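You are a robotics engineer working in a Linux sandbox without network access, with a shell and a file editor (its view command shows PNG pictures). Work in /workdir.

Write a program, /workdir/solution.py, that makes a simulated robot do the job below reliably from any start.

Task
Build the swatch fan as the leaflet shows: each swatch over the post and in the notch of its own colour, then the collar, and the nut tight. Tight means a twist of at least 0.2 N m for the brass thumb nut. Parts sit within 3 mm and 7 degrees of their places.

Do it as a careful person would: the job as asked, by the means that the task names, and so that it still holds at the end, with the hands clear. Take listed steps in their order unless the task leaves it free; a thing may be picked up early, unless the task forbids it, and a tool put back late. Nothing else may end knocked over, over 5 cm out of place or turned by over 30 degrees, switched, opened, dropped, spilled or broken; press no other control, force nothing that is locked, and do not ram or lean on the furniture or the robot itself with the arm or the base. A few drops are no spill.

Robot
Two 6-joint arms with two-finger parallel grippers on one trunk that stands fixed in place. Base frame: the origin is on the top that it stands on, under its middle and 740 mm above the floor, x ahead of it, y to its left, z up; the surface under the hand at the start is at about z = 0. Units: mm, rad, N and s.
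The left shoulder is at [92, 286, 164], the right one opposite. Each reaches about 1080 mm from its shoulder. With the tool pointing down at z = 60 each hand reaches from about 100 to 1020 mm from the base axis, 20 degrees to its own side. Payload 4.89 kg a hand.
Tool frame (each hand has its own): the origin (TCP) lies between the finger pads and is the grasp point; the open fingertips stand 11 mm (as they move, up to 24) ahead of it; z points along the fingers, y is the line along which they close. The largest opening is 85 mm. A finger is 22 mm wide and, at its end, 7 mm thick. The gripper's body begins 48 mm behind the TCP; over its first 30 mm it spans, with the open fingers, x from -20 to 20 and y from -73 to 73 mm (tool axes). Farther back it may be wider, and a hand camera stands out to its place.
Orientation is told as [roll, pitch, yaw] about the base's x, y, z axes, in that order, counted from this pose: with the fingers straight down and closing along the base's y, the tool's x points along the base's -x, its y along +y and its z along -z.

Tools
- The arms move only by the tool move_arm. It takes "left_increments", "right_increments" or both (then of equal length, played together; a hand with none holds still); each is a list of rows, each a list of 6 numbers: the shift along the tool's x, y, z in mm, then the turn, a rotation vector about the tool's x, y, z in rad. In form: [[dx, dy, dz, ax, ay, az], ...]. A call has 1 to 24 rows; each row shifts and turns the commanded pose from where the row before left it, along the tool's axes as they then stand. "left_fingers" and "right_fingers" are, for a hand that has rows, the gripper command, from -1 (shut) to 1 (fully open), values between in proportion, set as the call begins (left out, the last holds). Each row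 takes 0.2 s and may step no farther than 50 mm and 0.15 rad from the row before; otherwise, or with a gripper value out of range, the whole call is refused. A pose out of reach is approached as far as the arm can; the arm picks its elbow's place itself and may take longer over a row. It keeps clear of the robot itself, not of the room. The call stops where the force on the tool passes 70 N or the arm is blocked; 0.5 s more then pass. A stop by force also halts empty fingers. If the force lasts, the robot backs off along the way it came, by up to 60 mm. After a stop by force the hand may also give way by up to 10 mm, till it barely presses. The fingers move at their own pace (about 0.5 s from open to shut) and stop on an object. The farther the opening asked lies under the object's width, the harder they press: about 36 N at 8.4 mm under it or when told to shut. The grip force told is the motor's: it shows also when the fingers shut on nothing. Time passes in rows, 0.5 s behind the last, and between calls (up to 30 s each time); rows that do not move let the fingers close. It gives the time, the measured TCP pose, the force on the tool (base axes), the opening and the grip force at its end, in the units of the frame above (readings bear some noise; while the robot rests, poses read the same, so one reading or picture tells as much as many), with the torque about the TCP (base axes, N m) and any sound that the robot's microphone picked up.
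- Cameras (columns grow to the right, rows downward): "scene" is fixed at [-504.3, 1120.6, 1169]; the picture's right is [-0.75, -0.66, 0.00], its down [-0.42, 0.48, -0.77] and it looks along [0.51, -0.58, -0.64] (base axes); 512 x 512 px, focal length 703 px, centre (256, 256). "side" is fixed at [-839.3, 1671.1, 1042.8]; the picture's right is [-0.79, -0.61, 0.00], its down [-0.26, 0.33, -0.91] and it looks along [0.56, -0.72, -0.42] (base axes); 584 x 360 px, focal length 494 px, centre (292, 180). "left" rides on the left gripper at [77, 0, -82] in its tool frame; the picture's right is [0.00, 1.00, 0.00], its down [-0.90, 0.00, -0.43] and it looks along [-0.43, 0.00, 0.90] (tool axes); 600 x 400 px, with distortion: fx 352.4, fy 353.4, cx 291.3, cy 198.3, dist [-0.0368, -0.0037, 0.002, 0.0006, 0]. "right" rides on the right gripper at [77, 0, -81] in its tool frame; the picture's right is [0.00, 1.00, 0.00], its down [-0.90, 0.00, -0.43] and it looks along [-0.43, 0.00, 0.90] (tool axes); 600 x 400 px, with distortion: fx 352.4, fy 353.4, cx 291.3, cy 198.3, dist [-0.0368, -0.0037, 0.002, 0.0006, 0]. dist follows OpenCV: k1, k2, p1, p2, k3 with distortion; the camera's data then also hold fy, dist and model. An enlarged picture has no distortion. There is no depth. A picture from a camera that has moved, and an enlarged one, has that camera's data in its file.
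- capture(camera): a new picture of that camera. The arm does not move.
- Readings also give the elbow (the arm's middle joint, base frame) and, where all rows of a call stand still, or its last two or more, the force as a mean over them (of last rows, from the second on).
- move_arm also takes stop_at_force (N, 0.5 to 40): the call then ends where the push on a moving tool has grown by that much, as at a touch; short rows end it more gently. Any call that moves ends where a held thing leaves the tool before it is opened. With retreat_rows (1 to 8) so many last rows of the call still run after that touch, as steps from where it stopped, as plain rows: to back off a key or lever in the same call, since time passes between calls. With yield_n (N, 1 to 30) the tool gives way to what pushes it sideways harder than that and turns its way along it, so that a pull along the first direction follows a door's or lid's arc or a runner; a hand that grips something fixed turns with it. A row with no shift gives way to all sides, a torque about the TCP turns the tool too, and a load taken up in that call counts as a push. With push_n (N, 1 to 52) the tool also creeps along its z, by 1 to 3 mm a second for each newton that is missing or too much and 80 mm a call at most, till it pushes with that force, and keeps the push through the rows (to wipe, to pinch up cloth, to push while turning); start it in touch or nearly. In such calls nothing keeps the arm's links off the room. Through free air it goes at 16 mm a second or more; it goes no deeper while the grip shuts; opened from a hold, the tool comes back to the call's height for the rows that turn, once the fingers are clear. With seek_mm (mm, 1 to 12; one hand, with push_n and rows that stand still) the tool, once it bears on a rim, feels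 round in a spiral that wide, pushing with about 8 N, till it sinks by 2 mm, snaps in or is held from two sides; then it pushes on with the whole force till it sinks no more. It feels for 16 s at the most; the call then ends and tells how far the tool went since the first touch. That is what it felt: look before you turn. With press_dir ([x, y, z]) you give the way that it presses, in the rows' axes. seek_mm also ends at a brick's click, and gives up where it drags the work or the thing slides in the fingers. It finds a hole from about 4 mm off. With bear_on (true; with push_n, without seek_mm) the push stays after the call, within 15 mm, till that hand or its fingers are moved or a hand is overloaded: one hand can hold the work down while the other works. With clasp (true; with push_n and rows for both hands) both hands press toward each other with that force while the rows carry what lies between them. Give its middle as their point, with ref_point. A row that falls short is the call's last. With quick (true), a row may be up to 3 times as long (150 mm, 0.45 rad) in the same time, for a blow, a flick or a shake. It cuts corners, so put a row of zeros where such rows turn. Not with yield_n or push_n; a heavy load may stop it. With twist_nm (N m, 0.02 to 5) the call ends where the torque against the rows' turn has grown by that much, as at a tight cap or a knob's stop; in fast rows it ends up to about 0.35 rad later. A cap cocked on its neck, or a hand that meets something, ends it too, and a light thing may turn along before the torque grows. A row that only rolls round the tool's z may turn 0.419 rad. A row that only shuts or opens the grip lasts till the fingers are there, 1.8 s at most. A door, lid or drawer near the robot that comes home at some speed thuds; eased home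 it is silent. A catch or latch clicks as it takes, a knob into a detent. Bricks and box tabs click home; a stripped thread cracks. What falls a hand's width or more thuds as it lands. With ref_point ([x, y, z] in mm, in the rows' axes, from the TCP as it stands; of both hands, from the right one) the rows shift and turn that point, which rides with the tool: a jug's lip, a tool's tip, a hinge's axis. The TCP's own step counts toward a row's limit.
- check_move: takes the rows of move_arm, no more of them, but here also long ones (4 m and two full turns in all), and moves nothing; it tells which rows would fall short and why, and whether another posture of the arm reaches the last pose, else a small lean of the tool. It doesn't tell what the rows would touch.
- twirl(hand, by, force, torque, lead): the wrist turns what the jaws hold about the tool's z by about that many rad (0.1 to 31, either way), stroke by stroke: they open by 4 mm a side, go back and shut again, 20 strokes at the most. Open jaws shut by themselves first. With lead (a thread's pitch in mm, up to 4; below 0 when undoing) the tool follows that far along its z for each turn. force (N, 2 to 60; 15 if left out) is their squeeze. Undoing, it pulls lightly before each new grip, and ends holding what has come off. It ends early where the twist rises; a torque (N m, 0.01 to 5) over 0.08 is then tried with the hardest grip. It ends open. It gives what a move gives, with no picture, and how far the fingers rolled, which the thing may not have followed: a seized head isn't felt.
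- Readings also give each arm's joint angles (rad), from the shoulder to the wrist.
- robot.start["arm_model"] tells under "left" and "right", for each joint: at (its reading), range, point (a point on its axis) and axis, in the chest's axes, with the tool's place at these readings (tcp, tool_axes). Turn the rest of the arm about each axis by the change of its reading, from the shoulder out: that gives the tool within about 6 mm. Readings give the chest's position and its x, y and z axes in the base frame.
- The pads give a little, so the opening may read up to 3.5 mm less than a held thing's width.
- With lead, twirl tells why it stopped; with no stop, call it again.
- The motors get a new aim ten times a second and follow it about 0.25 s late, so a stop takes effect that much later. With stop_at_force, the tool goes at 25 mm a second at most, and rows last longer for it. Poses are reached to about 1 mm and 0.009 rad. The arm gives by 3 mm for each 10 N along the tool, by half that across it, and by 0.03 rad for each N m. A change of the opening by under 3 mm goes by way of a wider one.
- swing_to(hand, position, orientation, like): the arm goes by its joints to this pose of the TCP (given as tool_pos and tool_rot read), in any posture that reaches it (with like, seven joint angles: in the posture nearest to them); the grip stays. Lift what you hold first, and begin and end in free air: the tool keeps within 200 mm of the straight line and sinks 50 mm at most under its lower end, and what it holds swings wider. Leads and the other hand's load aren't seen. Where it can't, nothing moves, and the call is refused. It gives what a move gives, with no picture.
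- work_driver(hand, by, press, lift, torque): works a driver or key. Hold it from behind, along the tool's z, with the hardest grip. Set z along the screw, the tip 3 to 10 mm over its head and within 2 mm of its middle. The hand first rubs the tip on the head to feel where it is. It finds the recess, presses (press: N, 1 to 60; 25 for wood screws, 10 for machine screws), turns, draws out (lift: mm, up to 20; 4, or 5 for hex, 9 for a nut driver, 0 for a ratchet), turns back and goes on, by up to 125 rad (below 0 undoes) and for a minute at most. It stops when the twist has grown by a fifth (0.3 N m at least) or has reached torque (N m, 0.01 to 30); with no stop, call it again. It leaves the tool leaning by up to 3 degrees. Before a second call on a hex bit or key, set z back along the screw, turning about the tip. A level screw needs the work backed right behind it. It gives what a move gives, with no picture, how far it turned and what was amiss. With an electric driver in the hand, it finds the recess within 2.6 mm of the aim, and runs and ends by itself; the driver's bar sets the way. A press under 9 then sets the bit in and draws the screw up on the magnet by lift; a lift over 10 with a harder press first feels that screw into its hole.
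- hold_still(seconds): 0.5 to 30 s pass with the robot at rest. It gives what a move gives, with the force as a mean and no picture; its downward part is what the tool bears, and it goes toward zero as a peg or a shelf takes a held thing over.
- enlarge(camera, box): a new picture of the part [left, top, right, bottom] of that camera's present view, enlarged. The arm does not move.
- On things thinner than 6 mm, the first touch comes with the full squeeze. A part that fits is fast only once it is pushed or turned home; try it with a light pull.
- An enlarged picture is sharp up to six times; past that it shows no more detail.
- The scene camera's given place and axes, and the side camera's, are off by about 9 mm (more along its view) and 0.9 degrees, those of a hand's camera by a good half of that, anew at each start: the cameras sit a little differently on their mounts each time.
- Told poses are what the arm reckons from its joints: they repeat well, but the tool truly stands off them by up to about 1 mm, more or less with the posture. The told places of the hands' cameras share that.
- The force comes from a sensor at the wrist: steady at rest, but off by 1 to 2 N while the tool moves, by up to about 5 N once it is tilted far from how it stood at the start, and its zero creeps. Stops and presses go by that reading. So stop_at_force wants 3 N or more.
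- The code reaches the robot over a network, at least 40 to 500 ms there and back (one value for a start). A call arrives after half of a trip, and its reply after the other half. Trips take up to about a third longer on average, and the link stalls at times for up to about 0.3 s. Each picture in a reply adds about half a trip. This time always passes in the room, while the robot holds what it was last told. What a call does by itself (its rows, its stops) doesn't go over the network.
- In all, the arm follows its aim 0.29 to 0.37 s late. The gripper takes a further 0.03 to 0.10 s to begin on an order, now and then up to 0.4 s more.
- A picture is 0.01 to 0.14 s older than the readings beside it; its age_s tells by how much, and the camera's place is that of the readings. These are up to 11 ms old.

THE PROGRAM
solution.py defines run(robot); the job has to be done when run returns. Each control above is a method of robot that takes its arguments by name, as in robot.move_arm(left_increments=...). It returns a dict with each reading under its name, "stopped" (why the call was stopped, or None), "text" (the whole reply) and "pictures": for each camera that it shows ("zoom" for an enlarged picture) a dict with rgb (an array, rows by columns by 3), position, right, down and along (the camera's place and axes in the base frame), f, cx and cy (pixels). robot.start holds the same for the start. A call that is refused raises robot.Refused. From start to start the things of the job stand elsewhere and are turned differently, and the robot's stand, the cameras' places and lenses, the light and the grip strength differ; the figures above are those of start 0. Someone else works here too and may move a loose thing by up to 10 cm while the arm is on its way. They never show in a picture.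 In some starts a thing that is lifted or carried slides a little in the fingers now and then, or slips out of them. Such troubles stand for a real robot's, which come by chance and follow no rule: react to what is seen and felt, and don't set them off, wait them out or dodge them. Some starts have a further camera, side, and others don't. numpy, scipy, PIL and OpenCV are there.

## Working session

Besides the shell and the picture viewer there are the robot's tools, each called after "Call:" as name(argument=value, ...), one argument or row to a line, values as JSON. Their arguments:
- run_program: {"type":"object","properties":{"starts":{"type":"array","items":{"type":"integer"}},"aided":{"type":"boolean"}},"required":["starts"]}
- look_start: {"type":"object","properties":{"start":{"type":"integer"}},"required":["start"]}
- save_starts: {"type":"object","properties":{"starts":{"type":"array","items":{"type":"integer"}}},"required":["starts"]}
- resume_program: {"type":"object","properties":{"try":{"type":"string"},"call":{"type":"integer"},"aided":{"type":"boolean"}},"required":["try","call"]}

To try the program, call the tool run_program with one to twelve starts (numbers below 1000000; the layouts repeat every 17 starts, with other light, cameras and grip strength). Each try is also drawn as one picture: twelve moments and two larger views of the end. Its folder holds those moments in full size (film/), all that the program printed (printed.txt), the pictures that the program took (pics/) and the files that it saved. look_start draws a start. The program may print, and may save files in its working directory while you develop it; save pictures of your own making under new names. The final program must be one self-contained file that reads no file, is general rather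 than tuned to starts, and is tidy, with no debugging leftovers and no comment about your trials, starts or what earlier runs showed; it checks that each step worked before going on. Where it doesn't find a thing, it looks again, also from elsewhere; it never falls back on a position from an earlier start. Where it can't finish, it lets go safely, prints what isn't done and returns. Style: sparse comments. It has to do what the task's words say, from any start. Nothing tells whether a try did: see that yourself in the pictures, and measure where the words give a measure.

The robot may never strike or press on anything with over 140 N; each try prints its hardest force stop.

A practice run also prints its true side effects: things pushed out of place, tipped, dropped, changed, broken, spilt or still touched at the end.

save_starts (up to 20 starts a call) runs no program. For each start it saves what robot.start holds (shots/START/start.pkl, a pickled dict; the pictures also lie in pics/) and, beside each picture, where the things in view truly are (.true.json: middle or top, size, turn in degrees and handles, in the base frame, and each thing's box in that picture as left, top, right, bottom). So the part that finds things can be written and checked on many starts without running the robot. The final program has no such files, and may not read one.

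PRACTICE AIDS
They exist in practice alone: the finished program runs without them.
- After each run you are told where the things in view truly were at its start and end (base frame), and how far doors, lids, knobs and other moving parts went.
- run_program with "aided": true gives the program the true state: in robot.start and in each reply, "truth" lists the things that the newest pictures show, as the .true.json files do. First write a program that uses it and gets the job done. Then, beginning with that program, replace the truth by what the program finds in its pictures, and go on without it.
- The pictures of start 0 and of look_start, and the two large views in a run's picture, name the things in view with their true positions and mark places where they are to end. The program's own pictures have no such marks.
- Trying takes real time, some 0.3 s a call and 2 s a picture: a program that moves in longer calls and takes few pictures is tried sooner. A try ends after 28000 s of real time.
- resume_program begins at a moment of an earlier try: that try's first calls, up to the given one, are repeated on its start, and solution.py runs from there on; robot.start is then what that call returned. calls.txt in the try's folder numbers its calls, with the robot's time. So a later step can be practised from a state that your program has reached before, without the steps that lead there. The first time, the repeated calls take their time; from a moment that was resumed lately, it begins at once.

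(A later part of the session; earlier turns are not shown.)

```bash
cd /workdir; cat dev/core.py
```

```text
import copy
import math
from functools import cache, cached_property
from itertools import product

import cv2
import numpy as np
from scipy.spatial.transform import Rotation

UP = np.array([0.0, 0.0, 1.0])
HUES = dict(red=(-5, 16), orange=(27, 13), yellow=(50, 12), green=(119, 35), blue=(224, 24), purple=(278, 26),
            brass=(44, 12))
TINTS = list(HUES) + ["pale", "dark"]
inv = np.linalg.inv
norm = np.linalg.norm


def unit(v):
    return v / norm(v, axis=-1, keepdims=True)


def wrap(a):
    return (a + math.pi) % (2 * math.pi) - math.pi


def best(scored):
    return max(scored, key=lambda pair: pair[1], default=(None, 0.0))


def ramp(x, zero, one):
    return np.clip((x - zero) / (one - zero), 0, 1)


def turn(vector):
    return cv2.Rodrigues(np.asarray(vector, float))[0]


def about_z(angle):
    return turn([0, 0, angle])


def frame(rot=np.eye(3), pos=(0, 0, 0)):
    T = np.eye(4)
    T[:3, :3], T[:3, 3] = rot, pos
    return T


def nudged(T, pivot, shift=(0, 0, 0), spin=(0, 0, 0)):
    return T @ frame(turn(spin), np.add(pivot, shift)) @ frame(pos=np.negative(pivot))


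def shifted(T, by):
    return frame(T[:3, :3], T[:3, 3] + by)


def rotvec(rot):
    return Rotation.from_matrix(rot).as_rotvec()


def attitude(yaw_pitch):
    return Rotation.from_euler("ZY", yaw_pitch)


def carry(T, points):
    return np.asarray(points, float) @ T[:3, :3].T + T[:3, 3]


def ring(radius, z, n=24, phase=0.0):
    a = phase + np.arange(n) * 2 * math.pi / n
    return np.c_[radius * np.cos(a), radius * np.sin(a), np.full(n, float(z))]


def flat(corners, z):
    return np.c_[np.asarray(corners, float), np.full(len(corners), float(z))]


def rect(x0, x1, y0, y1, z):
    return flat([(x0, y0), (x1, y0), (x1, y1), (x0, y1)], z)


class Model:
    """Convex solids, and samples of their edges: point, direction, the two faces' normals, crease, weight, tint."""

    def __init__(self, step=1.2):
        self.step = step
        self.edges = np.zeros((0, 15))
        self.solids = []

    def edge(self, a, b, n1, n2, weight, tint=-1):
        n = max(1, int(norm(b - a) / self.step))
        points = a + (b - a) * ((np.arange(n) + 0.5) / n)[:, None]
        rest = np.r_[unit(b - a), n1, n2, float(tint < 0 and n1 @ n2 < 0.8), weight, tint]
        return np.c_[points, np.tile(rest, (n, 1))]

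    def block(self, low, high):
        """A solid that is only in the way."""
        return self.solid(low, high, (0, 0, 0))

    def solid(self, low, high, weights=(1, 1, 1), tint=-1):
        """A prism or frustum between two anticlockwise rings; weights for its low, side and high edges."""
        n = len(low)
        sides = unit(np.cross(np.roll(low, -1, 0) - low, high - low))
        top = unit(np.cross(high - high.mean(0), np.roll(high, -1, 0) - high.mean(0)).sum(0))
        rows = [self.edges]
        for i in range(n):
            j = (i + 1) % n
            for a, b, other, w in ((low[i], low[j], -top, weights[0]), (low[i], high[i], sides[i - 1], weights[1]),
                                   (high[i], high[j], top, weights[2])):
                if w:
                    rows.append(self.edge(a, b, sides[i], other, w, tint))
        self.edges = np.vstack(rows)
        normals = np.vstack([sides, top, -top])
        offsets = np.sum(normals * np.vstack([low, high[0], low[0]]), 1)
        self.solids.append((normals, offsets, np.vstack([low, high])))
        return self

    def body(self, low, high, colour, weight):
        """A coloured solid, of which only the outline counts."""
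        return self.solid(low, high, (weight,) * 3, TINTS.index(colour))

    def lines(self, corners, facing, weight=1.0):
        for a, b in zip(corners[:-1], corners[1:]):
            rows = self.edge(np.array(a, float), np.array(b, float), facing, facing, weight)
            rows[:, 12] = 1.0
            self.edges = np.vstack([self.edges, rows])
        return self

    def circle(self, radius, z, weight=1.0, facing=UP):
        points = ring(radius, z, 32)
        return self.lines(np.vstack([points, points[:1]]), facing, weight)

    def add(self, other, T=np.eye(4), weight=1.0):
        e = other.edges.copy()
        e[:, :3] = carry(T, e[:, :3])
        e[:, 3:12] = (e[:, 3:12].reshape(-1, 3) @ T[:3, :3].T).reshape(-1, 9)
        e[:, 13] *= weight
        self.edges = np.vstack([self.edges, e[e[:, 13] > 0]])
        for normals, offsets, corners in other.solids:
            normals = normals @ T[:3, :3].T
            self.solids.append((normals, offsets + normals @ T[:3, 3], carry(T, corners)))
        return self

    def hides(self, points, eye):
        ray = eye - points
        way = unit(ray)
        hidden = np.zeros(len(points), bool)
        for normals, offsets, corners in self.solids:
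            middle = (corners.min(0) + corners.max(0)) / 2
            radius, gap = norm(corners - middle, axis=1).max(), eye - middle
            i = np.flatnonzero((gap @ gap - (way @ gap) ** 2 < radius ** 2) & ~hidden)
            if len(i):
                slope = ray[i] @ normals.T
                slope[np.abs(slope) < 1e-9] = 1e-9
                t = (offsets - 0.02 - (points[i] + 0.25 * way[i]) @ normals.T) / slope
                hidden[i] = np.where(slope < 0, t, 0).max(1) < np.where(slope > 0, t, 1).min(1)
        return hidden

    def room(self, points):
        """Roughly how far these points keep from the solids."""
        return min(((points @ normals.T - offsets).max(1).min() for normals, offsets, _ in self.solids), default=math.inf)

    def visible(self, eye):
        e = self.edges
        ray = eye - e[:, :3]
        a, b = np.sum(ray * e[:, 6:9], 1) > 0, np.sum(ray * e[:, 9:12], 1) > 0
        e = e[(a != b) | (a & b & (e[:, 12] > 0))]
        return e[~self.hides(e[:, :3], eye)]


class View:
    """A picture with its camera; mount is the correction of the told camera frame."""

    def __init__(self, pic, mount=np.eye(4), white=None):
        self.rgb = np.ascontiguousarray(pic["rgb"])
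        self.f = np.array([pic["f"], pic.get("fy", pic["f"])], float)
        self.c = np.array([pic["cx"], pic["cy"]], float)
        if pic.get("dist") is not None:
            K = np.array([[self.f[0], 0, self.c[0]], [0, self.f[1], self.c[1]], [0, 0, 1]])
            self.rgb = cv2.undistort(self.rgb, K, np.asarray(pic["dist"], float))
        u, _, v = np.linalg.svd(np.array([pic["right"], pic["down"], pic["along"]], float).T)
        self.told = frame(u @ v, pic["position"])
        self.T = self.told @ mount
        self.cover = Model()
        self.white = self.grey_level() if white is None else white
        self.size = np.array(self.rgb.shape[1::-1])
        self.smooth = cv2.GaussianBlur(np.sqrt(self.rgb.astype(np.float32) / 255 + 0.01), (0, 0), 0.9)
        self.grain = np.median(norm((self.smooth[2:] - self.smooth[:-2])[::3, ::3], axis=2)) / 2 + 2e-4

    def grey_level(self):
        px = self.rgb[::4, ::4].reshape(-1, 3) + 1.0
        level = px.mean(1)
        grey = (level >= np.percentile(level, 40)) & (px.min(1) > 0.55 * px.max(1))
        return np.median(px[grey] / level[grey, None], 0) * np.median(level[grey]) if grey.any() else np.full(3, 128.0)

    @cached_property
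    def tints(self):
        """How much each pixel shows of each of TINTS; last, whether it is in open view."""
        balanced = cv2.GaussianBlur((self.rgb / self.white).astype(np.float32), (0, 0), 0.8)
        hue, saturation, value = cv2.split(cv2.cvtColor(balanced, cv2.COLOR_RGB2HSV))
        vivid = ramp(saturation, 0.2, 0.45) * ramp(value, 0.25, 0.45)
        layers = [vivid * ramp(abs((hue - mid + 180) % 360 - 180), wide, 0.6 * wide) for mid, wide in HUES.values()]
        layers += [ramp(value, 0.6, 1.3) * ramp(saturation, 0.45, 0.25), ramp(value, 0.75, 0.35)]
        clear = np.zeros(hue.shape, np.float32)
        clear[1:-1, 1:-1] = 1
        for _, _, corners in self.cover.solids:
            cv2.fillConvexPoly(clear, cv2.convexHull(self.pixels(corners).astype(np.int32)), 0)
        return np.dstack(layers + [np.ones_like(clear)]) * clear[..., None]

    def among(self, scene):
        view = copy.copy(self)
        view.tints = self.tints
        view.cover = Model().add(self.cover).add(scene)
        return view

    @property
    def eye(self):
        return self.T[:3, 3]

    def pixels(self, points, T=None):
        T = self.T if T is None else T
        d = (np.asarray(points, float) - T[:3, 3]) @ T[:3, :3]
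        return self.c + self.f * d[..., :2] / np.maximum(d[..., 2:], 1.0) - 0.5

    def ray(self, pixel):
        d = (np.asarray(pixel, float) + 0.5 - self.c) / self.f
        return np.concatenate([d, np.ones(d.shape[:-1] + (1,))], -1) @ self.T[:3, :3].T

    def on_level(self, pixel, z):
        d = self.ray(pixel)
        return self.eye + d * (z - self.eye[2]) / d[..., 2:]

    def scale(self, point):
        return self.f[0] / norm(self.eye - point)

    def frames(self, points, margin=3):
        px = self.pixels(points)
        return np.all((px >= margin) & (px < self.size - margin), 1)

    def shows(self, points, margin=3):
        return self.frames(points, margin) & ~self.cover.hides(points, self.eye)

    def tint(self, px, layer):
        u, v = np.moveaxis(np.clip(px + 0.5, 0, self.size - 1).astype(int), -1, 0)
        return self.tints[v, u, layer]

    def sample(self, px):
        px = px.astype(np.float32)
        return cv2.remap(self.smooth, px[..., 0], px[..., 1], cv2.INTER_LINEAR, borderMode=cv2.BORDER_REPLICATE)


def match_edges(view, model, T, reach):
    """For each visible edge sample, the nearest strong picture edge within reach (mm)."""
    e = model.visible(carry(inv(T), view.eye))
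    e = e[view.frames(carry(T, e[:, :3]))]
    hidden = view.cover.hides(carry(T, e[:, :3]), view.eye)
    wanted, e = e[:, 13] @ (1 - 0.5 * hidden), e[~hidden]
    if len(e) < 3:
        return None
    points = carry(T, e[:, :3])
    px = view.pixels(points)
    along, out = (unit(view.pixels(points + 0.2 * d @ T[:3, :3].T) - px + 1e-9) for d in (e[:, 3:6], e[:, 6:9] + e[:, 9:12]))
    across = along[:, ::-1] * [1, -1]
    across *= np.where(np.sum(across * out, 1, keepdims=True) < 0, -1, 1)
    scale = view.scale(points.mean(0))
    span = int(max(2.5, reach * scale)) + 2
    steps = np.arange(-span, span + 1.0)
    line = px[:, None] + steps[None, :, None] * across[:, None]
    wide = max(1.0, 0.2 * scale)
    profile = sum(view.sample(line + k * wide * along[:, None]) for k in (-1, -0.5, 0, 0.5, 1)) / 5
    grad = norm(profile[:, 2:] - profile[:, :-2], axis=2) / 2
    mid = grad[:, 1:-1]
    peak = (mid >= grad[:, :-2]) & (mid >= grad[:, 2:]) & (mid > 2 * view.grain)
    trust = np.ones(mid.shape)
    if (tinted := e[:, 14] >= 0).any():
        beyond = line[tinted, 2:-2] + max(3.0, 0.5 * scale) * across[tinted, None]
        trust[tinted] = 1 - 0.8 * view.tint(beyond, e[tinted, 14:].astype(int))
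    score = peak * trust * np.sqrt(mid) * np.exp(-0.9 * (steps[2:-2] / (span - 1.5)) ** 2)
    k, i = score.argmax(1), np.arange(len(e))
    a, b, c = grad[i, k], grad[i, k + 1], grad[i, k + 2]
    shift = steps[k + 2] + (0.5 * (a - c) / np.minimum(a - 2 * b + c, -1e-9)).clip(-0.5, 0.5)
    strength = (score[i, k] > 0) * trust[i, k] * ramp(b, 1.5 * view.grain, 6 * view.grain + 0.008)
    return dict(view=view, points=e[:, :3], across=across, found=px + shift[:, None] * across, scale=scale,
                weight=e[:, 13] * strength, share=e[:, 13] * np.minimum(2 * strength, 1), wanted=wanted)


def solve(errors, weights, spread, offset, soft):
    """Robust Gauss-Newton; spread and offset give a prior on each unknown."""
    x = np.zeros(len(spread))
    r0 = errors(x)
    h = np.minimum(spread, 1.0) * 1e-3
    J = np.array([(errors(np.eye(len(x))[i] * h[i]) - r0) / h[i] for i in range(len(x))]).T
    for _ in range(6):
        w = weights / (1 + ((r0 + J @ x) / soft) ** 2) ** 2 / (2 * soft) ** 2
        H = J.T @ (J * w[:, None]) + np.diag(spread ** -2.0)
        x = -np.linalg.solve(H, J.T @ (w * r0) + offset * spread ** -2.0)
    return x


def fit(views, model, T, spread, reaches=(3, 2, 1.2, 0.7, 0.4, 0.3), pivot=(0, 0, 0), slack=1e-3):
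    """The pose of a model from its edges, and the share of them that the pictures bear out; a view may be off by slack."""
    spread = np.r_[spread, np.full(2 * len(views), slack)]
    total = np.zeros(len(spread))

    def moved(x):
        return nudged(T, pivot, x[:3], x[3:6])

    def shift(x, i):
        return views[i].T[:3, :2] @ (total + x)[6 + 2 * i:8 + 2 * i]

    def errors(x):
        return np.concatenate([np.sum((views[i].pixels(carry(moved(x), m["points"]) + shift(x, i)) - m["found"]) * m["across"], 1)
                               / m["scale"] for i, m in matches.items()])

    for reach in reaches:
        matches = {i: m for i, view in enumerate(views) if (m := match_edges(view, model, shifted(T, shift(0, i)), reach))}
        if not matches:
            return T, 0.0
        weights, shares, wanted, scales = (np.hstack([m[key] for m in matches.values()]) for key in ("weight", "share", "wanted", "scale"))
        x = solve(errors, weights, spread, total, max(0.5 * reach, 0.8 / scales.min()))
        good = np.abs(errors(x)) < max(0.2, 0.7 / scales.min())
        T, total = moved(x), total + x
    return T, float(shares @ good / wanted.sum())


def slide(view, model, poses, reach, keep=1):
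    """The best of these poses with their scores, each also shifted across the picture by up to reach (mm)."""
    scale = max(view.scale(T[:3, 3]) for T in poses)
    shrink = min(1.0, 2.0 / scale)
    small = cv2.resize(view.smooth, None, fx=shrink, fy=shrink, interpolation=cv2.INTER_AREA)
    gx, gy = (cv2.Sobel(small, cv2.CV_32F, a, 1 - a) / 8 for a in (1, 0))
    soft = 3 * np.median(np.hypot(gx, gy)) + 0.004
    span = int(reach * scale * shrink) + 1
    maps = []
    for a in np.arange(12) * math.pi / 12:
        across = norm(gx * math.cos(a) + gy * math.sin(a), axis=2)
        along = norm(gy * math.cos(a) - gx * math.sin(a), axis=2)
        response = cv2.GaussianBlur((across - along) / (np.hypot(across, along) + soft), (0, 0), 1.0)
        maps.append(np.pad(response, span))
    found = []
    for T in poses:
        e = model.visible(carry(inv(T), view.eye))
        points = carry(T, e[:, :3])
        seen = view.shows(points, 1.5 / shrink)
        if seen.sum() < 12:
            continue
        px = view.pixels(points[seen])
        along = view.pixels(points[seen] + 0.2 * e[seen, 3:6] @ T[:3, :3].T) - px
        bins = np.round(np.arctan2(-along[:, 0], along[:, 1]) * 12 / math.pi).astype(int) % 12
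        score = np.zeros((2 * span + 1,) * 2, np.float32)
        for (u, v), b, w in zip(np.round((px + 0.5) * shrink - 0.5).astype(int), bins, e[seen, 13]):
            score += w * maps[b][v:v + 2 * span + 1, u:u + 2 * span + 1]
        v, u = np.unravel_index(score.argmax(), score.shape)
        mid = points[seen].mean(0)
        depth = (mid - view.eye) @ view.T[:3, 2]
        moved = view.eye + depth * view.ray(view.pixels(mid) + np.array([u - span, v - span]) / shrink)
        found.append((shifted(T, moved - mid), score[v, u] / (e[seen, 13].sum() + 10)))
    return sorted(found, key=lambda f: -f[1])[:keep]


def likeness(views, probes, x):
    """How well each pose (x, y, z, yaw, pitch) puts the probes (x, y, z, tint, weight) on their tints."""
    points = probes[:, :3] @ attitude(x[:, 3:]).as_matrix().transpose(0, 2, 1) + x[:, None, :3]
    tint, weight = probes[:, 3].astype(int), probes[:, 4]
    got, wanted = 0.0, 0.3 * weight.clip(0).sum()
    for view in views:
        px = view.pixels(points)
        got, wanted = got + view.tint(px, tint) @ weight, wanted + view.tint(px, -1) @ weight.clip(0)
    return got / wanted


def search(views, probes, heights, tilt, allowed):
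    """The pose whose colours the views bear out best, among the places that allowed() admits, and its score."""
    rng = np.random.default_rng(0)
    mid = np.median(probes[probes[:, 4] > 0, :3], 0)
    probes = probes - np.r_[mid, 0, 0]
    vivid = probes[(probes[:, 4] > 0) & (probes[:, 3] < len(HUES))]
    low, high = np.add(heights, mid[2])
    seeds = [np.zeros((0, 5))]
    for view in views:
        for tint in np.unique(vivid[:, 3]):
            spots, anchors = np.argwhere(view.tints[..., int(tint)] > 0.5)[:, ::-1], vivid[vivid[:, 3] == tint, :3]
            if len(spots) > 8:
                n = 5000 * len(anchors) // len(vivid)
                angles = np.c_[rng.uniform(-math.pi, math.pi, n), tilt * rng.uniform(-1, 1, n) ** 3]
                offset = attitude(angles).apply(rng.choice(anchors, n))
                level = low + (high - low) * rng.random((n, 1)) ** 2 + offset[:, 2:]
                seeds.append(np.c_[view.on_level(rng.choice(spots, n), level) - offset, angles])
    x = np.vstack(seeds)
    for step in (8, 6, 4, 3, 2, 1.5, 1, 0.5, 0):
        x = x[allowed(x[:, :3]) & (x[:, 2] >= low) & (x[:, 2] <= high) & (abs(x[:, 4]) <= tilt)]
        if not len(x):
            return None, 0.0
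        score = np.concatenate([likeness(views, probes, x[i:i + 2000]) for i in range(0, len(x), 2000)])
        top = x[np.argsort(-score)[:int(15 + 15 * step)]]
        noise = rng.normal(size=(1500, 5)) * step * [1, 1, 0, 0.015, 0.015 * (tilt > 0)]
        x = rng.choice(top, 1500) + noise
        x[:, :3] += unit(x[:, :3] - views[0].eye) * rng.normal(size=(1500, 1)) * 1.5 * step
        x = np.vstack([top, x])
    return frame(attitude(top[0, 3:]).as_matrix(), top[0, :3]) @ frame(pos=-mid), float(score.max())


def holes(view, z, keep=40):
    """Places on this level where a small dark spot lies in an even ring, the clearest first."""
    steps = np.arange(-420.0, 421.0)
    grid = np.dstack([*np.meshgrid(steps, steps), np.zeros((len(steps),) * 2)]) + view.on_level(view.size / 2, z)
    px = view.pixels(grid)
    grey = view.sample(px).mean(2)
    band = cv2.circle(np.zeros((15, 15), np.uint8), (7, 7), 7, 1)
    low, high = cv2.erode(grey, band), cv2.dilate(grey, band)
    score = (low - cv2.GaussianBlur(grey, (0, 0), 1.5)) / (high - low + 0.25 * low)
    peaks = (score > 0.1) & (score == cv2.dilate(score, np.ones((15, 15))))
    places = grid[peaks][np.argsort(-score[peaks])]
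    return places[view.shows(places, 6)][:keep] if len(places) else places
```

```bash
cd /workdir; cat dev/arm.py
```

```text
DOWN = np.diag([-1.0, 1.0, -1.0])
CAMERA = (76.9, 0.0, -81.9)
WRIST, SIDEWAYS, UPPER_ARM, FOREARM, TWIST_LIMIT = 242.0, 133.3, 425.0, 392.2, 3.02
CEILING, LEVEL, ROOM = 295.0, 112.0, 45.0
PITCH = 1.0
MAST = Model().block(ring(60, 0, 12), ring(60, 55, 12)).block(rect(-135, 76, -36, 36, 0), rect(-135, 76, -36, 36, 126))


class Setback(Exception):
    """A step went wrong, and may be tried again."""


def tool_rot(yaw, pitch=0.0):
    return about_z(yaw) @ turn([0, pitch, 0]) @ DOWN


def lean_of(axis):
    """The shortest turn that takes straight up to this axis."""
    v = np.cross(UP, axis)
    return v / max(norm(v), 1e-9) * math.atan2(norm(v), axis[2])


def tilt_of(axis):
    return math.acos(np.clip(axis[2], -1, 1))


def yaw_of(rot):
    level = turn(-lean_of(rot[:, 2])) @ rot
    return math.atan2(level[1, 0], level[0, 0])


def apart(a, b):
    return norm(a[:3, 3] - b[:3, 3]), norm(rotvec(a[:3, :3].T @ b[:3, :3]))


def alike(a, b):
    gap, angle = apart(a, b)
    return gap < 20 and angle < 0.2


def tip_ahead(width):
    return math.sqrt(57.5 ** 2 - (width / 2 - 6.6) ** 2) - 33.6


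def pad_model(width):
    m, tip, facing = Model(1.0), tip_ahead(width), unit(np.array([1.0, 0, -1]))
    for s in (-1, 1):
        face, inner, outer = s * (width / 2 + np.array([0.12, 1.39, 6.46]))
        rear, bend = tip - 37.8, tip - 5.5
        m.lines([(11.17, inner, bend), (11.17, inner, rear), (11.17, outer, rear), (11.17, outer, bend)], facing)
        m.lines([(-11.17, face, rear), (-11.17, face, bend)], facing)
        m.lines([(-5.6, face, tip), (5.6, face, tip)], facing)
        m.lines([(10.17, face, tip - 2.36), (10.17, outer, tip - 2.36)], facing)
    return m


def hand_model(width):
    m, tip = Model(), tip_ahead(width)
    for s in (-1, 1):
        for x, out, z0, z1 in ((11.6, 7.5, tip - 39, tip + 0.5), (8, 14, tip - 39, tip - 8), (20, 75, -70, tip - 36)):
            y = sorted((s * (width / 2 - 0.3), s * (width / 2 + out)))
            m.block(rect(-x, x, *y, z0), rect(-x, x, *y, z1))
    return m


@cache
def hand_points(width):
    """Points on the outside of the fingers, the gripper's body, the camera and the wrist."""
    tip = tip_ahead(width)
    layers = [(5.6, 0, 7, 0), (11, 0, 7, 3), (11, 0, 14, 9), (11, 0, 16, 20), (14, 0, 28, 38), (20, 0, 55, 60)]
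    points = [(x, s * (width / 2 + y), tip - back) for half, y0, y1, back in layers for s in (-1, 1)
              for x in np.linspace(-half, half, 5) for y in np.linspace(y0, y1, 4)]
    points += [(x, y, z) for z, x0 in ((-66, 60), (-80, -75), (-115, -75)) for x in np.linspace(x0, 105, 7) for y in (-25, 0, 25)]
    return np.vstack([points, ring(45, -90, 12), ring(45, -150, 12), ring(60, -WRIST, 12)])


def pinched(rot, point, width, depth):
    """The pose of a tool turned by rot whose pads close on this point and reach below it by depth."""
    down = -rot[2]
    edge = max(5.6 * abs(down[0]) + 11 * down[2], 11 * abs(down[0]) + 9.5 * down[2])
    return frame(rot, point) @ frame(pos=(11 - tip_ahead(width)) * UP - (edge - depth) * down)


class Arm:
    """pose is where the tool stands, aim where it was told to go, camera the camera's frame on the tool."""

    def __init__(self, robot, side):
        self.robot, self.side = robot, side
        self.out = 1.0 if side == "left" else -1.0
        self.base = np.array(robot.start["arm_model"][side]["point"][0]) + robot.start["chest position"]
        self.room, self.front = ROOM, 400.0
        self.bias = np.zeros(3)
        self.read(robot.start)
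        self.aim = self.pose
        self.lens = View(robot.start["pictures"][side])
        self.white = self.lens.white
        told = inv(self.pose) @ self.lens.told
        self.camera = self.nominal = frame(told[:3, :3], CAMERA + told[:3, 2] * (told[:3, 2] @ (told[:3, 3] - CAMERA)))
        self.camera_fit, self.camera_wanted = 0.0, 0.9
        self.load = self.held = self.grasp = None
        self.crowded, self.blocked = False, []

    def read(self, reply):
        side = self.side
        rot = Rotation.from_euler("xyz", reply[side + "_tool_rot"]).as_matrix() @ DOWN
        self.pose = frame(rot, self.bias + reply[side + "_tool_pos"])
        self.width = reply[side + "_width"]
        self.reply = reply

    def call(self, control, **arguments):
        try:
            return getattr(self.robot, control)(**arguments)
        except self.robot.Refused as refusal:
            raise Setback(f"{control} was refused: {refusal}") from refusal

    def heading(self, T):
        d = (T[:3, 3] - WRIST * T[:3, 2] - self.base)[:2]
        return math.atan2(d[1], d[0]) + self.out * math.asin(min(1.0, SIDEWAYS / norm(d)))

    def twist(self, T):
        return wrap(yaw_of(T[:3, :3] @ DOWN) - self.heading(T))

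    def radius(self, T):
        return norm((T[:3, 3] - WRIST * T[:3, 2] - self.base)[:2])

    def outreach(self, T):
        """How far the elbow or the wrist stands out beside the arm's base; infinite where the joints fall short."""
        ahead = math.sqrt(max(self.radius(T) ** 2 - SIDEWAYS ** 2, 0)) - 100
        rise = T[2, 3] - WRIST * T[2, 2] - self.base[2]
        stretch = math.hypot(ahead, rise)
        if ahead < 35 or not 125 < stretch < 795 or abs(self.twist(T)) > TWIST_LIMIT:
            return math.inf
        bend = math.acos((UPPER_ARM ** 2 + stretch ** 2 - FOREARM ** 2) / (2 * UPPER_ARM * stretch))
        elbow = UPPER_ARM * math.cos(math.atan2(rise, ahead) + bend)
        return max(d * self.out * math.sin(self.heading(T)) for d in (elbow, ahead))

    def reaches(self, T, slack=0.0):
        """Whether the arm has room for this pose, with the hand clear of the mast and of the leaflet beyond the work."""
        if self.outreach(T) > self.room + slack or sum(alike(T, goal) for goal in self.blocked) > 1:
            return False
        points = carry(T, hand_points(40))
        return np.max(points @ [1, 0, -0.5]) < self.front + slack and MAST.room(points) > 0

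    def can(self, poses):
        poses = [T for T in poses if sum(apart(T, self.aim)) > 0.01]
        slack = 10 + np.clip(self.outreach(self.aim) - self.room, 0, 200)
        if not all(self.reaches(T, slack) for T in poses):
            return False
        try:
            reply = self.robot.check_move(**{self.side + "_increments": self.rows(poses or [self.aim], 2000, math.pi)})
        except self.robot.Refused:
            return False
        self.crowded |= "other arm" in reply["text"]
        return "fall short" not in reply["text"]

    def rows(self, poses, step, swing=0.14):
        rows, at = [], self.aim
        for T in poses:
            shift, spin = T[:3, 3] - at[:3, 3], rotvec(at[:3, :3].T @ T[:3, :3])
            n = max(1, math.ceil(norm(shift) / step), math.ceil(norm(spin) / swing))
            rows += [np.r_[(at[:3, :3] @ turn(spin * i / n)).T @ shift / n, spin / n].tolist() for i in range(n)]
            at = T
        return rows

    def play(self, poses, step=40.0, swing=0.14, rest=1, **options):
        """Goes through these poses; tells whether the tool got there unhindered."""
        goal = poses[-1] if poses else self.aim
        rows = self.rows(poses, step, swing) + [[0.0] * 6] * rest
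        for i in range(0, len(rows), 24):
            self.read(self.call("move_arm", **{self.side + "_increments": rows[i:i + 24]}, **options))
            if self.reply["stopped"]:
                break
        gap, angle = apart(self.pose, goal)
        arrived = gap < 6 + 0.02 * norm((goal - self.aim)[:3, 3]) and angle < 0.05 and not self.reply["stopped"]
        line = (goal - self.aim)[:3, 3]
        if arrived:
            self.aim = goal
        elif len(poses) == 1 and angle < 0.05 and line.any() and "stop_at_force" in options:
            self.aim = shifted(goal, unit(line) * (unit(line) @ (self.pose - goal)[:3, 3]))
        else:
            self.aim = self.pose
        if self.load and self.width < max(self.grasp - 4.5, 0.4 * self.grasp):
            part, self.load = self.load, None
            part.T = self.pose @ self.held
            part.T[2, 3] = 20
            raise Setback(f"the {part.name} slipped out of the fingers")
        return arrived

    def move(self, poses, step=40.0, **options):
        if not self.play(poses, step, **options):
            raise Setback(f"the {self.side} arm did not get through")

    def trust(self, share):
        """Takes this share of the gap between aim and pose as an error in the aim, the rest as the joints' sticking."""
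        lag = rotvec(self.pose[:3, :3] @ self.aim[:3, :3].T)
        self.aim = frame(turn(share * lag) @ self.aim[:3, :3], self.aim[:3, 3] + share * (self.pose - self.aim)[:3, 3])

    def outside(self, pos):
        """This place, moved to where the hand can turn clear of the mast, the arm's base and what stands ahead."""
        near = max(240, self.base[0] + math.sqrt(max(310 ** 2 - (pos[1] - self.base[1]) ** 2, 0)))
        far = max(near, self.front + 0.5 * pos[2] - 115)
        places = [np.r_[x, pos[1:]] for x in np.linspace(np.clip(pos[0], near, far), far, 8)]
        return min(places, key=lambda p: max(self.room, self.outreach(self.posed(p, np.zeros(3), 0.0))))

    def posed(self, pos, lean, twist):
        rot = turn(lean)
        return frame(rot @ tool_rot(self.heading(frame(rot @ DOWN, pos)) + twist), pos)

    def route(self, b):
        """Up, out from the robot, across while the wrist turns within its range, in again and down."""
        a, points = self.aim, np.vstack([hand_points(40)] + ([carry(self.held, self.load.outline)] if self.load else []))
        level = max(LEVEL, *(88 - np.min(points @ T[2, :3]) for T in (a, b)))
        up, over = (shifted(T, UP * max(0.0, level - T[2, 3])) for T in (a, b))
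        if norm((over - up)[:2, 3]) < 70 and abs(self.twist(over) - self.twist(up)) < 0.5:
            return [up, over, b]
        ends = []
        for T in (up, over):
            pos = self.outside(T[:3, 3])
            twist = self.twist(T) + self.heading(T) - self.heading(frame(T[:3, :3], pos))
            ends.append(np.r_[pos, lean_of(-T[:3, 2]), np.clip(twist, -2.9, 2.9)])
        return [up, *(self.posed(self.outside(x[:3]), x[3:6], x[6]) for x in np.linspace(*ends, 5)), over, b]

    def travel(self, T):
        up, *across, over, _ = self.route(T)
        if not self.play([up, up, *across, over, over, T], rest=2):
            self.blocked.append(T)
            raise Setback(f"the {self.side} arm was held up on its way")

    def reach_any(self, poses):
        """Goes to the first of these poses that the arm can get to."""
        for T in poses:
            if self.can(self.route(T)):
                self.travel(T)
                return True
        return False

    def berths(self):
        """Poses out of the other arm's way."""
        found = []
        for heading in self.out * np.array([0.5, 1.85, 0.25, 0.0]):
            ways = [(r, heading - self.out * math.asin(SIDEWAYS / r)) for r in (420, 350)]
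            poses = [frame(tool_rot(heading), np.r_[(self.base + r * about_z(a)[:, 0])[:2], 250]) for r, a in ways]
            found += [T for T in poses if self.reaches(T)][:1]
        return found

    def park(self, anew=False):
        """Goes to a berth, or on to the next one."""
        berths = self.berths()
        here = [i for i, T in enumerate(berths) if apart(self.aim, T)[0] < 5]
        if here and anew:
            self.reach_any(berths[here[0] + 1:] + berths[:here[0]])
        if not here and not self.reach_any(berths):
            raise Setback(f"the {self.side} arm cannot get out of the way")

    def rise(self, axis):
        """Up along this axis; an empty hand first backs off along its fingers."""
        if self.aim[2, 3] < LEVEL - 1:
            clear = self.aim @ frame(pos=[0, 0, 0 if self.load else -12])
            self.move([clear, shifted(clear, axis * max(0, LEVEL - clear[2, 3]))], step=12)

    def fingers(self, width):
        self.play([], rest=3, **{self.side + "_fingers": float(np.clip(width / 42.5 - 1, -1, 1))})

    def twirl(self, by, torque):
        """Screws on by up to this angle; tells whether the twist rose."""
        self.read(self.call("twirl", hand=self.side, by=by, lead=PITCH, torque=torque))
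        self.aim = self.pose
        return bool(self.reply["stopped"])

    def torque(self):
        return -np.dot(self.reply[self.side + "_moment"], self.pose[:3, 2])

    def wrench(self, torque, push):
        """Turns what lies between the fingers bit by bit, up to this twist; returns the most that it bore."""
        idle = []
        for _ in range(4):
            self.play([])
            idle.append(self.torque())
        self.fingers(0)
        felt = [0.0, 0.0, 0.0]
        while len(felt) < 36 and np.mean(felt[-3:]) < torque:
            self.play([self.aim @ frame(about_z(0.025))], swing=0.01, rest=2, **(dict(push_n=push) if push else {}))
            felt.append(self.torque() - np.mean(idle))
        self.fingers(self.width + 12)
        self.aim = self.pose
        return np.convolve(felt, np.ones(3) / 3).max()

    def look(self, points=None, margin=0.0):
        """A picture of the whole view, or enlarged on these points."""
        mount = inv(self.nominal) @ self.camera
        if points is None:
            view = View(self.call("capture", camera=self.side)["pictures"][self.side], mount)
            self.white = view.white
        else:
            points, T, size = np.atleast_2d(points), self.pose @ self.camera, self.lens.size
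            px = self.lens.pixels(points, T)
            pad = margin * self.lens.f[0] / norm(points.mean(0) - T[:3, 3])
            half = size * np.clip(np.max((np.ptp(px, axis=0) / 2 + pad) / size), 1 / 12, 0.5)
            mid = np.clip((px.min(0) + px.max(0)) / 2, half, size - half)
            box = [int(round(v)) for v in np.r_[mid - half, mid + half]]
            view = View(self.call("enlarge", camera=self.side, box=box)["pictures"]["zoom"], mount, self.white)
        seen = view.told @ inv(self.nominal)
        self.bias, self.pose = self.bias + (seen - self.pose)[:3, 3], seen
        view.cover.add(hand_model(self.width), self.pose)
        return view

    def ready(self):
        """Opens an empty hand for a look, and learns the camera's mount till that is known well."""
        if not self.load:
            if self.width < 80:
                self.fingers(85)
            if self.camera_fit < self.camera_wanted:
                self.camera_wanted -= 0.015
                self.find_camera()

    def viewpoints(self, points, cover, unlike=None):
        """Poses that show these points above the fingers, the handiest first; from another side than the view unlike."""
        sight = self.camera[:3, 3] + 300 * unit(self.camera[:3, :3] @ [0, -0.17, 1])
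        target, found = points.mean(0), []
        for pitch in (0.0, -0.3, 0.35, 0.7):
            for yaw in np.arange(12) * math.pi / 6:
                rot = tool_rot(yaw, pitch)
                T = frame(rot, target - rot @ sight)
                eye = (T @ self.camera)[:3, 3]
                same = unit(unlike.eye - target) @ unit(eye - target) if unlike else 0.0
                if same < 0.92 and T[2, 3] < CEILING and self.reaches(T):
                    cost = 8 * abs(pitch) + 50 * max(0, same - 0.78) + 16 * cover.hides(points + 3 * UP, eye).mean()
                    found.append((cost + abs(self.twist(T) - self.twist(self.aim)), T))
        return [T for _, T in sorted(found, key=lambda f: f[0])]

    def find_camera(self):
        """Finds how the camera sits on its mount from pictures of the open fingers."""
        pads, spread = pad_model(self.width), [6, 6, 6, 0.015, 0.015, 0.015]
        wide = self.look()
        wide.cover = Model()
        guesses = slide(wide, pads, [shifted(self.pose, d * wide.T[:3, 2]) for d in range(-28, 29, 2)], 20, keep=8)
        guesses = [fit([wide], pads, T, spread, (1.5, 1, 0.7, 0.5, 0.4))[0] for T, _ in guesses]
        corners = pads.edges[:, :3]
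        views = [self.look(carry(guesses[0], corners[s * corners[:, 1] > 0]), 6) for s in (-1, 1)]
        for view in views:
            view.cover = Model()
        T, quality = best(fit(views, pads, T, spread, (0.8, 0.6, 0.4, 0.3, 0.3)) for T in guesses)
        if quality > self.camera_fit:
            self.camera, self.camera_fit = inv(T) @ view.T, quality
```

```bash
cd /workdir; cat dev/parts.py dev/things.py
```

```text
COLOURS = ["red", "orange", "yellow", "green", "blue", "purple"]
BOARD, RAIL, BOSS, POST, HUB = 6.0, 15.0, 18.0, 68.0, 5.0
NAIL, NAIL_WIDTH = np.array([109.0, 0.0, 3.0]), 17.0


def notch_frame(k, z=0.0):
    return frame(about_z(math.radians(50 - 20 * k)), [0, 0, z])


def post_model():
    m = Model(1.0).solid(ring(2.85, BOSS), ring(2.85, 51.2), weights=(0, 1, 0))
    m.solid(ring(3.02, 51.2), ring(3.02, POST - 1), weights=(0.5, 1, 0))
    return m.solid(ring(3.02, POST - 1), ring(2.03, POST), weights=(0, 0, 1))


def stand_model():
    m = Model(1.5).add(post_model(), np.eye(4))
    front = [(104.7 * math.cos(a), 104.7 * math.sin(a)) for a in np.radians(np.linspace(-65.8, 65.8, 19))]
    back = [(30.6 * math.cos(a) - 1, 30.6 * math.sin(a)) for a in np.radians(np.linspace(138.4, 221.6, 7))]
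    m.solid(flat(front + back, 0), flat(front + back, 9.4), weights=(0.1, 0.1, 0.2))
    m.solid(ring(12, 10), ring(12, BOSS))
    for k in range(6):
        floor = 17.1 + HUB * k
        block = Model(1.5).solid(rect(72, 82, -9.7, 9.7, 10), rect(72, 82, -9.7, 9.7, floor), weights=(1, 1, 0.3))
        for y in ((-9.7, -6.75), (6.75, 9.7)):
            block.solid(rect(72, 82, *y, floor), rect(72, 82, *y, floor + 4.95), weights=(0, 0.5, 0.2))
        m.add(block, notch_frame(k))
    return m


def rails_model():
    m = Model()
    for x in (5, 80):
        m.block(rect(x - 7, x + 7, -44, 44, BOARD - RAIL), rect(x - 7, x + 7, -44, 44, 0))
    return m


def washer_model(height):
    m = Model().solid(ring(11.07, 0), ring(11.07, height), weights=(1, 1, 2))
    return m.circle(3.29, height, 2).circle(3.29, 0, 2, -UP)


def swatch_model(colour):
    half = [(98.3, 4.6), (100, 6.8), (103, 8.4), (115, 8.5), (120, 8.1), (125, 6.8), (129, 4.8), (133.1, 1.1)]
    nail = [(x, -y) for x, y in half] + half[::-1]
    m = washer_model(HUB).body(flat(nail, 0.5), flat(nail, 4.5), colour, 0.5)
    return m.body(rect(9, 99, -6, 6, 1), rect(9, 99, -6, 6, 4.1), colour, 0.4)


def nut_model():
    m = Model().solid(ring(6, 0), ring(6, 4), weights=(1, 1, 0))
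    m.solid(ring(13, 4, 12, math.pi / 12), ring(13, 13, 12, math.pi / 12), weights=(1, 0.5, 2))
    return m.circle(3.29, 13, 2).circle(3.29, 0, 2, -UP)


def probe(points, tint, weight):
    return np.c_[points, np.full(len(points), TINTS.index(tint)), np.full(len(points), weight)]


def swatch_probes(colour, breadth):
    """Where a swatch shows its colour and where not; on its edge it shows only a part of its breadth."""
    stem = [(x, 3.5 * (-1) ** i * (x < 122)) for i, x in enumerate(range(15, 128, 4))] + [(110, 6), (110, -6)]
    flanks = [(x, y) for x in range(20, 130, 15) for y in (-13, 13)] + [(139, 0), (145, 0)]
    stem, hub = (points * [1, breadth, 0] + [0, 0, 2.5 + 1.5 * breadth] for points in (flat(stem, 0), ring(7.5, 0, 8)))
    return np.vstack([probe(stem, colour, 1), probe(flat(flanks, 3), colour, -1.5),
                      probe(hub, colour, -1), probe(hub, "pale", 1), probe([(0, 0, HUB)], "pale", -2 * breadth)])


def stand_probes():
    rows = [probe(flat([(-20, 0), (0, 35), (0, -35), (40, 0), (45, 40), (45, -40), (96, 0)], 10), "dark", 0.5)]
    for k, colour in enumerate(COLOURS):
        notch = notch_frame(k, 17.1 + HUB * k)
        inside = [(77, 0, 0), (74, 3, 0), (80, -3, 0), (77, 8, 4), (77, -8, 4)]
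        rows += [probe(carry(notch, inside), colour, 1), probe(carry(notch, [(77, 20, 0), (77, -20, 0)]), colour, -1)]
    return np.vstack(rows)


class Thing:
    """T is where it was last seen; outline is what a close-up of it has to show; lies are the ways it may lie."""

    spread = np.array([4, 4, 4, 0.05, 0.05, 0.05])
    pivot = (0, 0, 0)
    yaws = rolls = [0.0]
    sure, plain = 0.45, 0.75
    one_view = [1, 1, 1, 0.1, 0.1, 1]

    def __init__(self, name, model, outline):
        self.name, self.model, self.outline = name, model, np.array(outline, float)
        self.T = None
        self.lies, self.ruled_out = [], []

    def points(self):
        return carry(self.T, self.outline)

    def spot(self, views, allowed, taken, anyhow=True):
        """Its rough pose from its colours, or None."""
        found = []
        for lie in self.lies if anyhow else self.lies[:1]:
            found.append(search(views, *lie, allowed))
            if found[-1][1] > 0.72:
                break
        T, score = best(found)
        return T if score > 0.5 else None

    def guesses(self, views):
        middle = self.points().mean(0)
        found = [search(views, *lie, lambda p: norm(p - middle, axis=-1) < 90) for lie in self.lies]
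        found = [T for T, score in found if score > 0.35]
        near = [[nudged(P, self.pivot, spin=(roll, 0, 0)) for P in depths(views[-1], T, 12) for roll in self.rolls] for T in found]
        return found + [P for poses in near for P, _ in slide(views[-1], self.model, poses, 6, keep=3)]

    def resembles(self, views, T):
        yaw_pitch = math.atan2(T[1, 0], T[0, 0]), -math.asin(T[2, 0])
        origin = carry(T, self.pivot) - attitude(yaw_pitch).apply(self.pivot)
        return likeness(views, self.lies[-1][0], np.r_[origin, yaw_pitch][None])[0] > 0.25

    def near(self, views, T, spread, reach=4.0, slack=1e-3):
        """Its pose and the quality of the fit, where it is known to within reach (mm)."""
        slid = slide(views[-1], self.model, [T @ frame(about_z(yaw)) for yaw in self.yaws], reach)
        return best(fit(views, self.model, P, spread, (2, 1.2, 0.7, 0.4, 0.3), self.pivot, slack) for P in [T] + [P for P, _ in slid])

    def match(self, views, scene):
        """Its pose in these close-ups and the quality of the fit, 0 where it is not in them."""
        among = [view.among(scene) for view in views]
        spread = self.spread * (self.one_view if len(views) == 1 else 1)

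        def refine(P):
            return fit(among, self.model, P, spread, pivot=self.pivot, slack=0.3)

        T, quality = self.near(among, self.T, spread, slack=0.3)
        if quality < self.plain or not self.resembles(views, T):
            T, quality = best(f for f in [*map(refine, self.guesses(views)), (T, quality)] if self.resembles(views, f[0]))
        for x in np.random.default_rng(0).normal(size=(8, 6)) * spread * 0.4:
            if 0 < quality < self.plain:
                T, quality = best([(T, quality), refine(nudged(T, self.pivot, x[:3], x[3:]))])
        return self.which_way_up(among, T, quality, refine) if quality else (T, quality)

    def which_way_up(self, views, T, quality, refine):
        return (nudged(T, self.pivot, spin=(math.pi, 0, 0)) if T[2, 2] < 0 else T), quality


def depths(view, T, span):
    return [shifted(T, d * unit(T[:3, 3] - view.eye)) for d in np.arange(-span, span + 1, 6)]


class Stand(Thing):
    spread = np.array([4, 4, 4, 0.03, 0.03, 0.04])
    pivot = (35, 0, 20)
    sure, plain = 0.35, 0.55

    def __init__(self):
        super().__init__("stand", stand_model(), [(-30, 0, 0), (43, 95, 0), (43, -95, 0), (105, 0, 0), (0, 0, POST)])
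        self.lies = [(stand_probes(), (-1, 8), 0)]
        self.top = post_model().solid(ring(12, 10), ring(12, BOSS))

    def take(self, part):
        edges = self.model.edges
        edges[(norm(edges[:, :2], axis=1) < 11.5) & (edges[:, 2] < part.seat[2, 3] + 0.1), 13] *= 0.05
        self.model.add(part.model, part.seat, 0.5)
        self.top = post_model().add(part.model, part.seat)


class Part(Thing):
    """A grip pinches it at one of pinches, with the fingertips depth below; seat is its place on the stand."""

    overturned = False

    def __init__(self, *arguments):
        super().__init__(*arguments)
        self.bad_grips, self.bad_spots = [], []

    def laid_at(self, T):
        return sum(norm((T - spot)[:2, 3]) < 20 for spot in self.bad_spots)

    def grips(self, T, leans=(0.0, 0.25, -0.25, 0.5, -0.5, 0.8, -0.8)):
        """For it lying at T: tool poses in its own frame, each with how awkward it is."""
        side, yaws, width, depth = self.hold(T)
        for (i, pinch), yaw, lean in product(enumerate(self.pinches), yaws, leans):
            grip = frame(side, pinch) @ pinched(tool_rot(yaw, lean), (0, 0, 0), width, depth)
            tool, askew = (T @ grip)[:3, :3], tilt_of(-grip[:3, 2])
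            cost = 6 * askew + 10 * max(0, askew - 0.6) + 8 * max(0, tilt_of(-tool[:, 2]) - 0.3)
            yield grip, cost + 2 * i + 10 * abs(tool[2, 1])


class Swatch(Part):
    """T takes the side that lies up for its top; overturned tells whether that is truly its back."""

    pinches = [(r, 0, 2.3) for r in (30, 42, 54, 20)]
    seat_yaws, rolls = [0.0], list(np.arange(-3, 5) * math.pi / 8)
    pivot = (30, 0, 2.5)
    spread = np.array([4, 4, 4, 0.1, 0.05, 0.05])

    def __init__(self, k):
        super().__init__(COLOURS[k] + " swatch", swatch_model(COLOURS[k]), [(-11, 0, 0), (133, 0, 0)])
        self.colour, self.seat = COLOURS[k], notch_frame(k, BOSS + HUB * k)
        broad, narrow = swatch_probes(self.colour, 1), swatch_probes(self.colour, 0.25)
        self.lies = [(broad, (12, 17), 0), (broad, (0, 75), 0.7), (narrow, (0, 75), 0.7)]

    def which_way_up(self, views, T, quality, refine):
        """The nail's domed face shows highlights from every side, its flat back none."""
        T, quality = super().which_way_up(views, T, quality, refine)
        x, y = np.meshgrid(np.arange(88, 140, 0.5), np.arange(-14, 14, 0.5))
        points, nail = carry(T, np.dstack([x, y, np.full(x.shape, 3.0)])), (abs(y) < 6) & (x > 99) & (x + 1.5 * abs(y) < 130)
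        gloss = []
        for view in views:
            px = view.pixels(points)
            whole = view.shows(points[nail]).all() and view.tint(px[nail], TINTS.index(self.colour)).mean() > 0.6
            if whole and unit(view.eye - T[:3, 3]) @ T[:3, 2] > 0.4:
                gloss.append(np.sort(cv2.morphologyEx(view.sample(px).min(2), cv2.MORPH_TOPHAT, np.ones((11, 11)))[nail])[-6])
        self.overturned = min(gloss, default=1) < 0.12
        return T, quality

    def width(self, grip):
        return 4.0 if abs(grip[2, 1]) > 0.7 else NAIL_WIDTH if grip[0, 3] > 90 else 12.0

    def hold(self, T):
        if abs(T[2, 1]) > T[2, 2]:
            return turn([-math.copysign(math.pi / 2, T[2, 1]), 0, 0]), (0.0, math.pi), 4.0, 4.0
        return np.eye(3), (0.0, math.pi), 12.0, 3.3

    def grips(self, T, *leans):
        if self.overturned:
            for lean, (depth, cost) in product((0.9, 0.7, 0.5), ((11.0, 1.0), (4.5, 3.0))):
                for rot in (tool_rot(0, lean), tool_rot(math.pi, -lean)):
                    yield pinched(rot, NAIL, NAIL_WIDTH, depth), cost - lean + 10 * abs(T[2, 1])
        for grip, cost in super().grips(T, *leans):
            yield grip, cost + 0.9 * (grip[0, 0] > 0)

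    def sits(self, off):
        hub, stem = carry(off, [(0, 0, 0), (77, 0, 0)])
        return not self.overturned and norm(hub[:2]) < 2 and abs(hub[2]) < 2.5 and abs(stem[1]) < 2 and abs(stem[2]) < 2.5


class Washer(Part):
    """The collar or the nut: round, with a hole through its middle."""

    seat_yaws, one_view = list(np.arange(12) * math.pi / 6), 1
    lying, on_rim = [np.zeros(3), *ring(0.65, 0, 8)], list(ring(math.pi / 2, 0, 16))

    def __init__(self, name, model, height):
        super().__init__(name, model, ring(13, height / 2, 4))
        self.height, self.pivot = height, self.pinches[0]

    def resembles(self, views, T):
        return True

    def width(self, grip):
        return self.diameter

    def hold(self, T):
        quarters = round(tilt_of(T[:3, 2]) / (math.pi / 2) - 0.1)
        side = about_z(math.atan2(T[2, 1], T[2, 0]) * (quarters == 1)) @ turn([0, quarters * math.pi / 2, 0])
        return side, (0.0, math.pi) if quarters == 1 else self.seat_yaws, self.diameter, self.depths[quarters]

    def stances(self, leans, place, z):
        return [frame(turn(lean), place) @ frame(pos=[0, 0, -z]) for lean in leans]

    def brass(self, view, T):
        return view.tint(view.pixels(carry(T, ring(8, self.height))), TINTS.index("brass")).mean()

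    def spot(self, views, allowed, taken, anyhow=True):
        found = []
        for view in views:
            for place in holes(view, BOARD + self.height):
                known = [view.on_level(view.pixels(p), place[2]) for p in taken + self.ruled_out]
                if allowed(place) and all(norm(p - place) > 16 for p in known):
                    for T, score in slide(view, self.model, self.stances(self.lying, place, self.height), 2):
                        found.append((T, score + self.shine * self.brass(view, T)))
        T, score = best(found)
        return T if score > 0.28 else None

    def guesses(self, views):
        middle, found = frame(pos=carry(self.T, self.pivot)), []
        for view in views:
            for leans, keep in ((self.lying, 5), (self.on_rim, 3)):
                poses = [T for at in depths(view, middle, 48) for T in self.stances(leans, at[:3, 3], self.pivot[2])]
                found += [P for P, _ in slide(view, self.model, poses, 14, keep)]
        return found

    def sits(self, off):
        return norm(off[:2, 3]) < 2 and self.sunk < off[2, 3] < 2.2 and tilt_of(off[:3, 2]) < 0.14


class Collar(Washer):
    diameter, depths, pinches = 22.0, (2.5, 8.0), [(0, 0, 4)]
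    spread = np.array([4, 4, 4, 0.08, 0.08, 1e-4])
    seat, sunk, shine = frame(pos=[0, 0, BOSS + 6 * HUB]), -2.5, -0.3

    def __init__(self):
        super().__init__("collar", washer_model(8), 8.0)


class Nut(Washer):
    diameter, depths, pinches = 25.0, (5.5, 8.0, 3.0), [(0, 0, 8.5)]
    spread = np.array([4, 4, 4, 0.08, 0.08, 0.3])
    yaws = list(np.radians([0, 5, 10, 15, -10, -5]))
    seat, sunk, shine = frame(pos=[0, 0, 62]), -8.5, 0.3

    def __init__(self):
        super().__init__("nut", nut_model(), 13.0)

    def which_way_up(self, views, T, quality, refine):
        return best([(T, quality), refine(nudged(T, self.pivot, spin=(math.pi, 0, 0)))])
```

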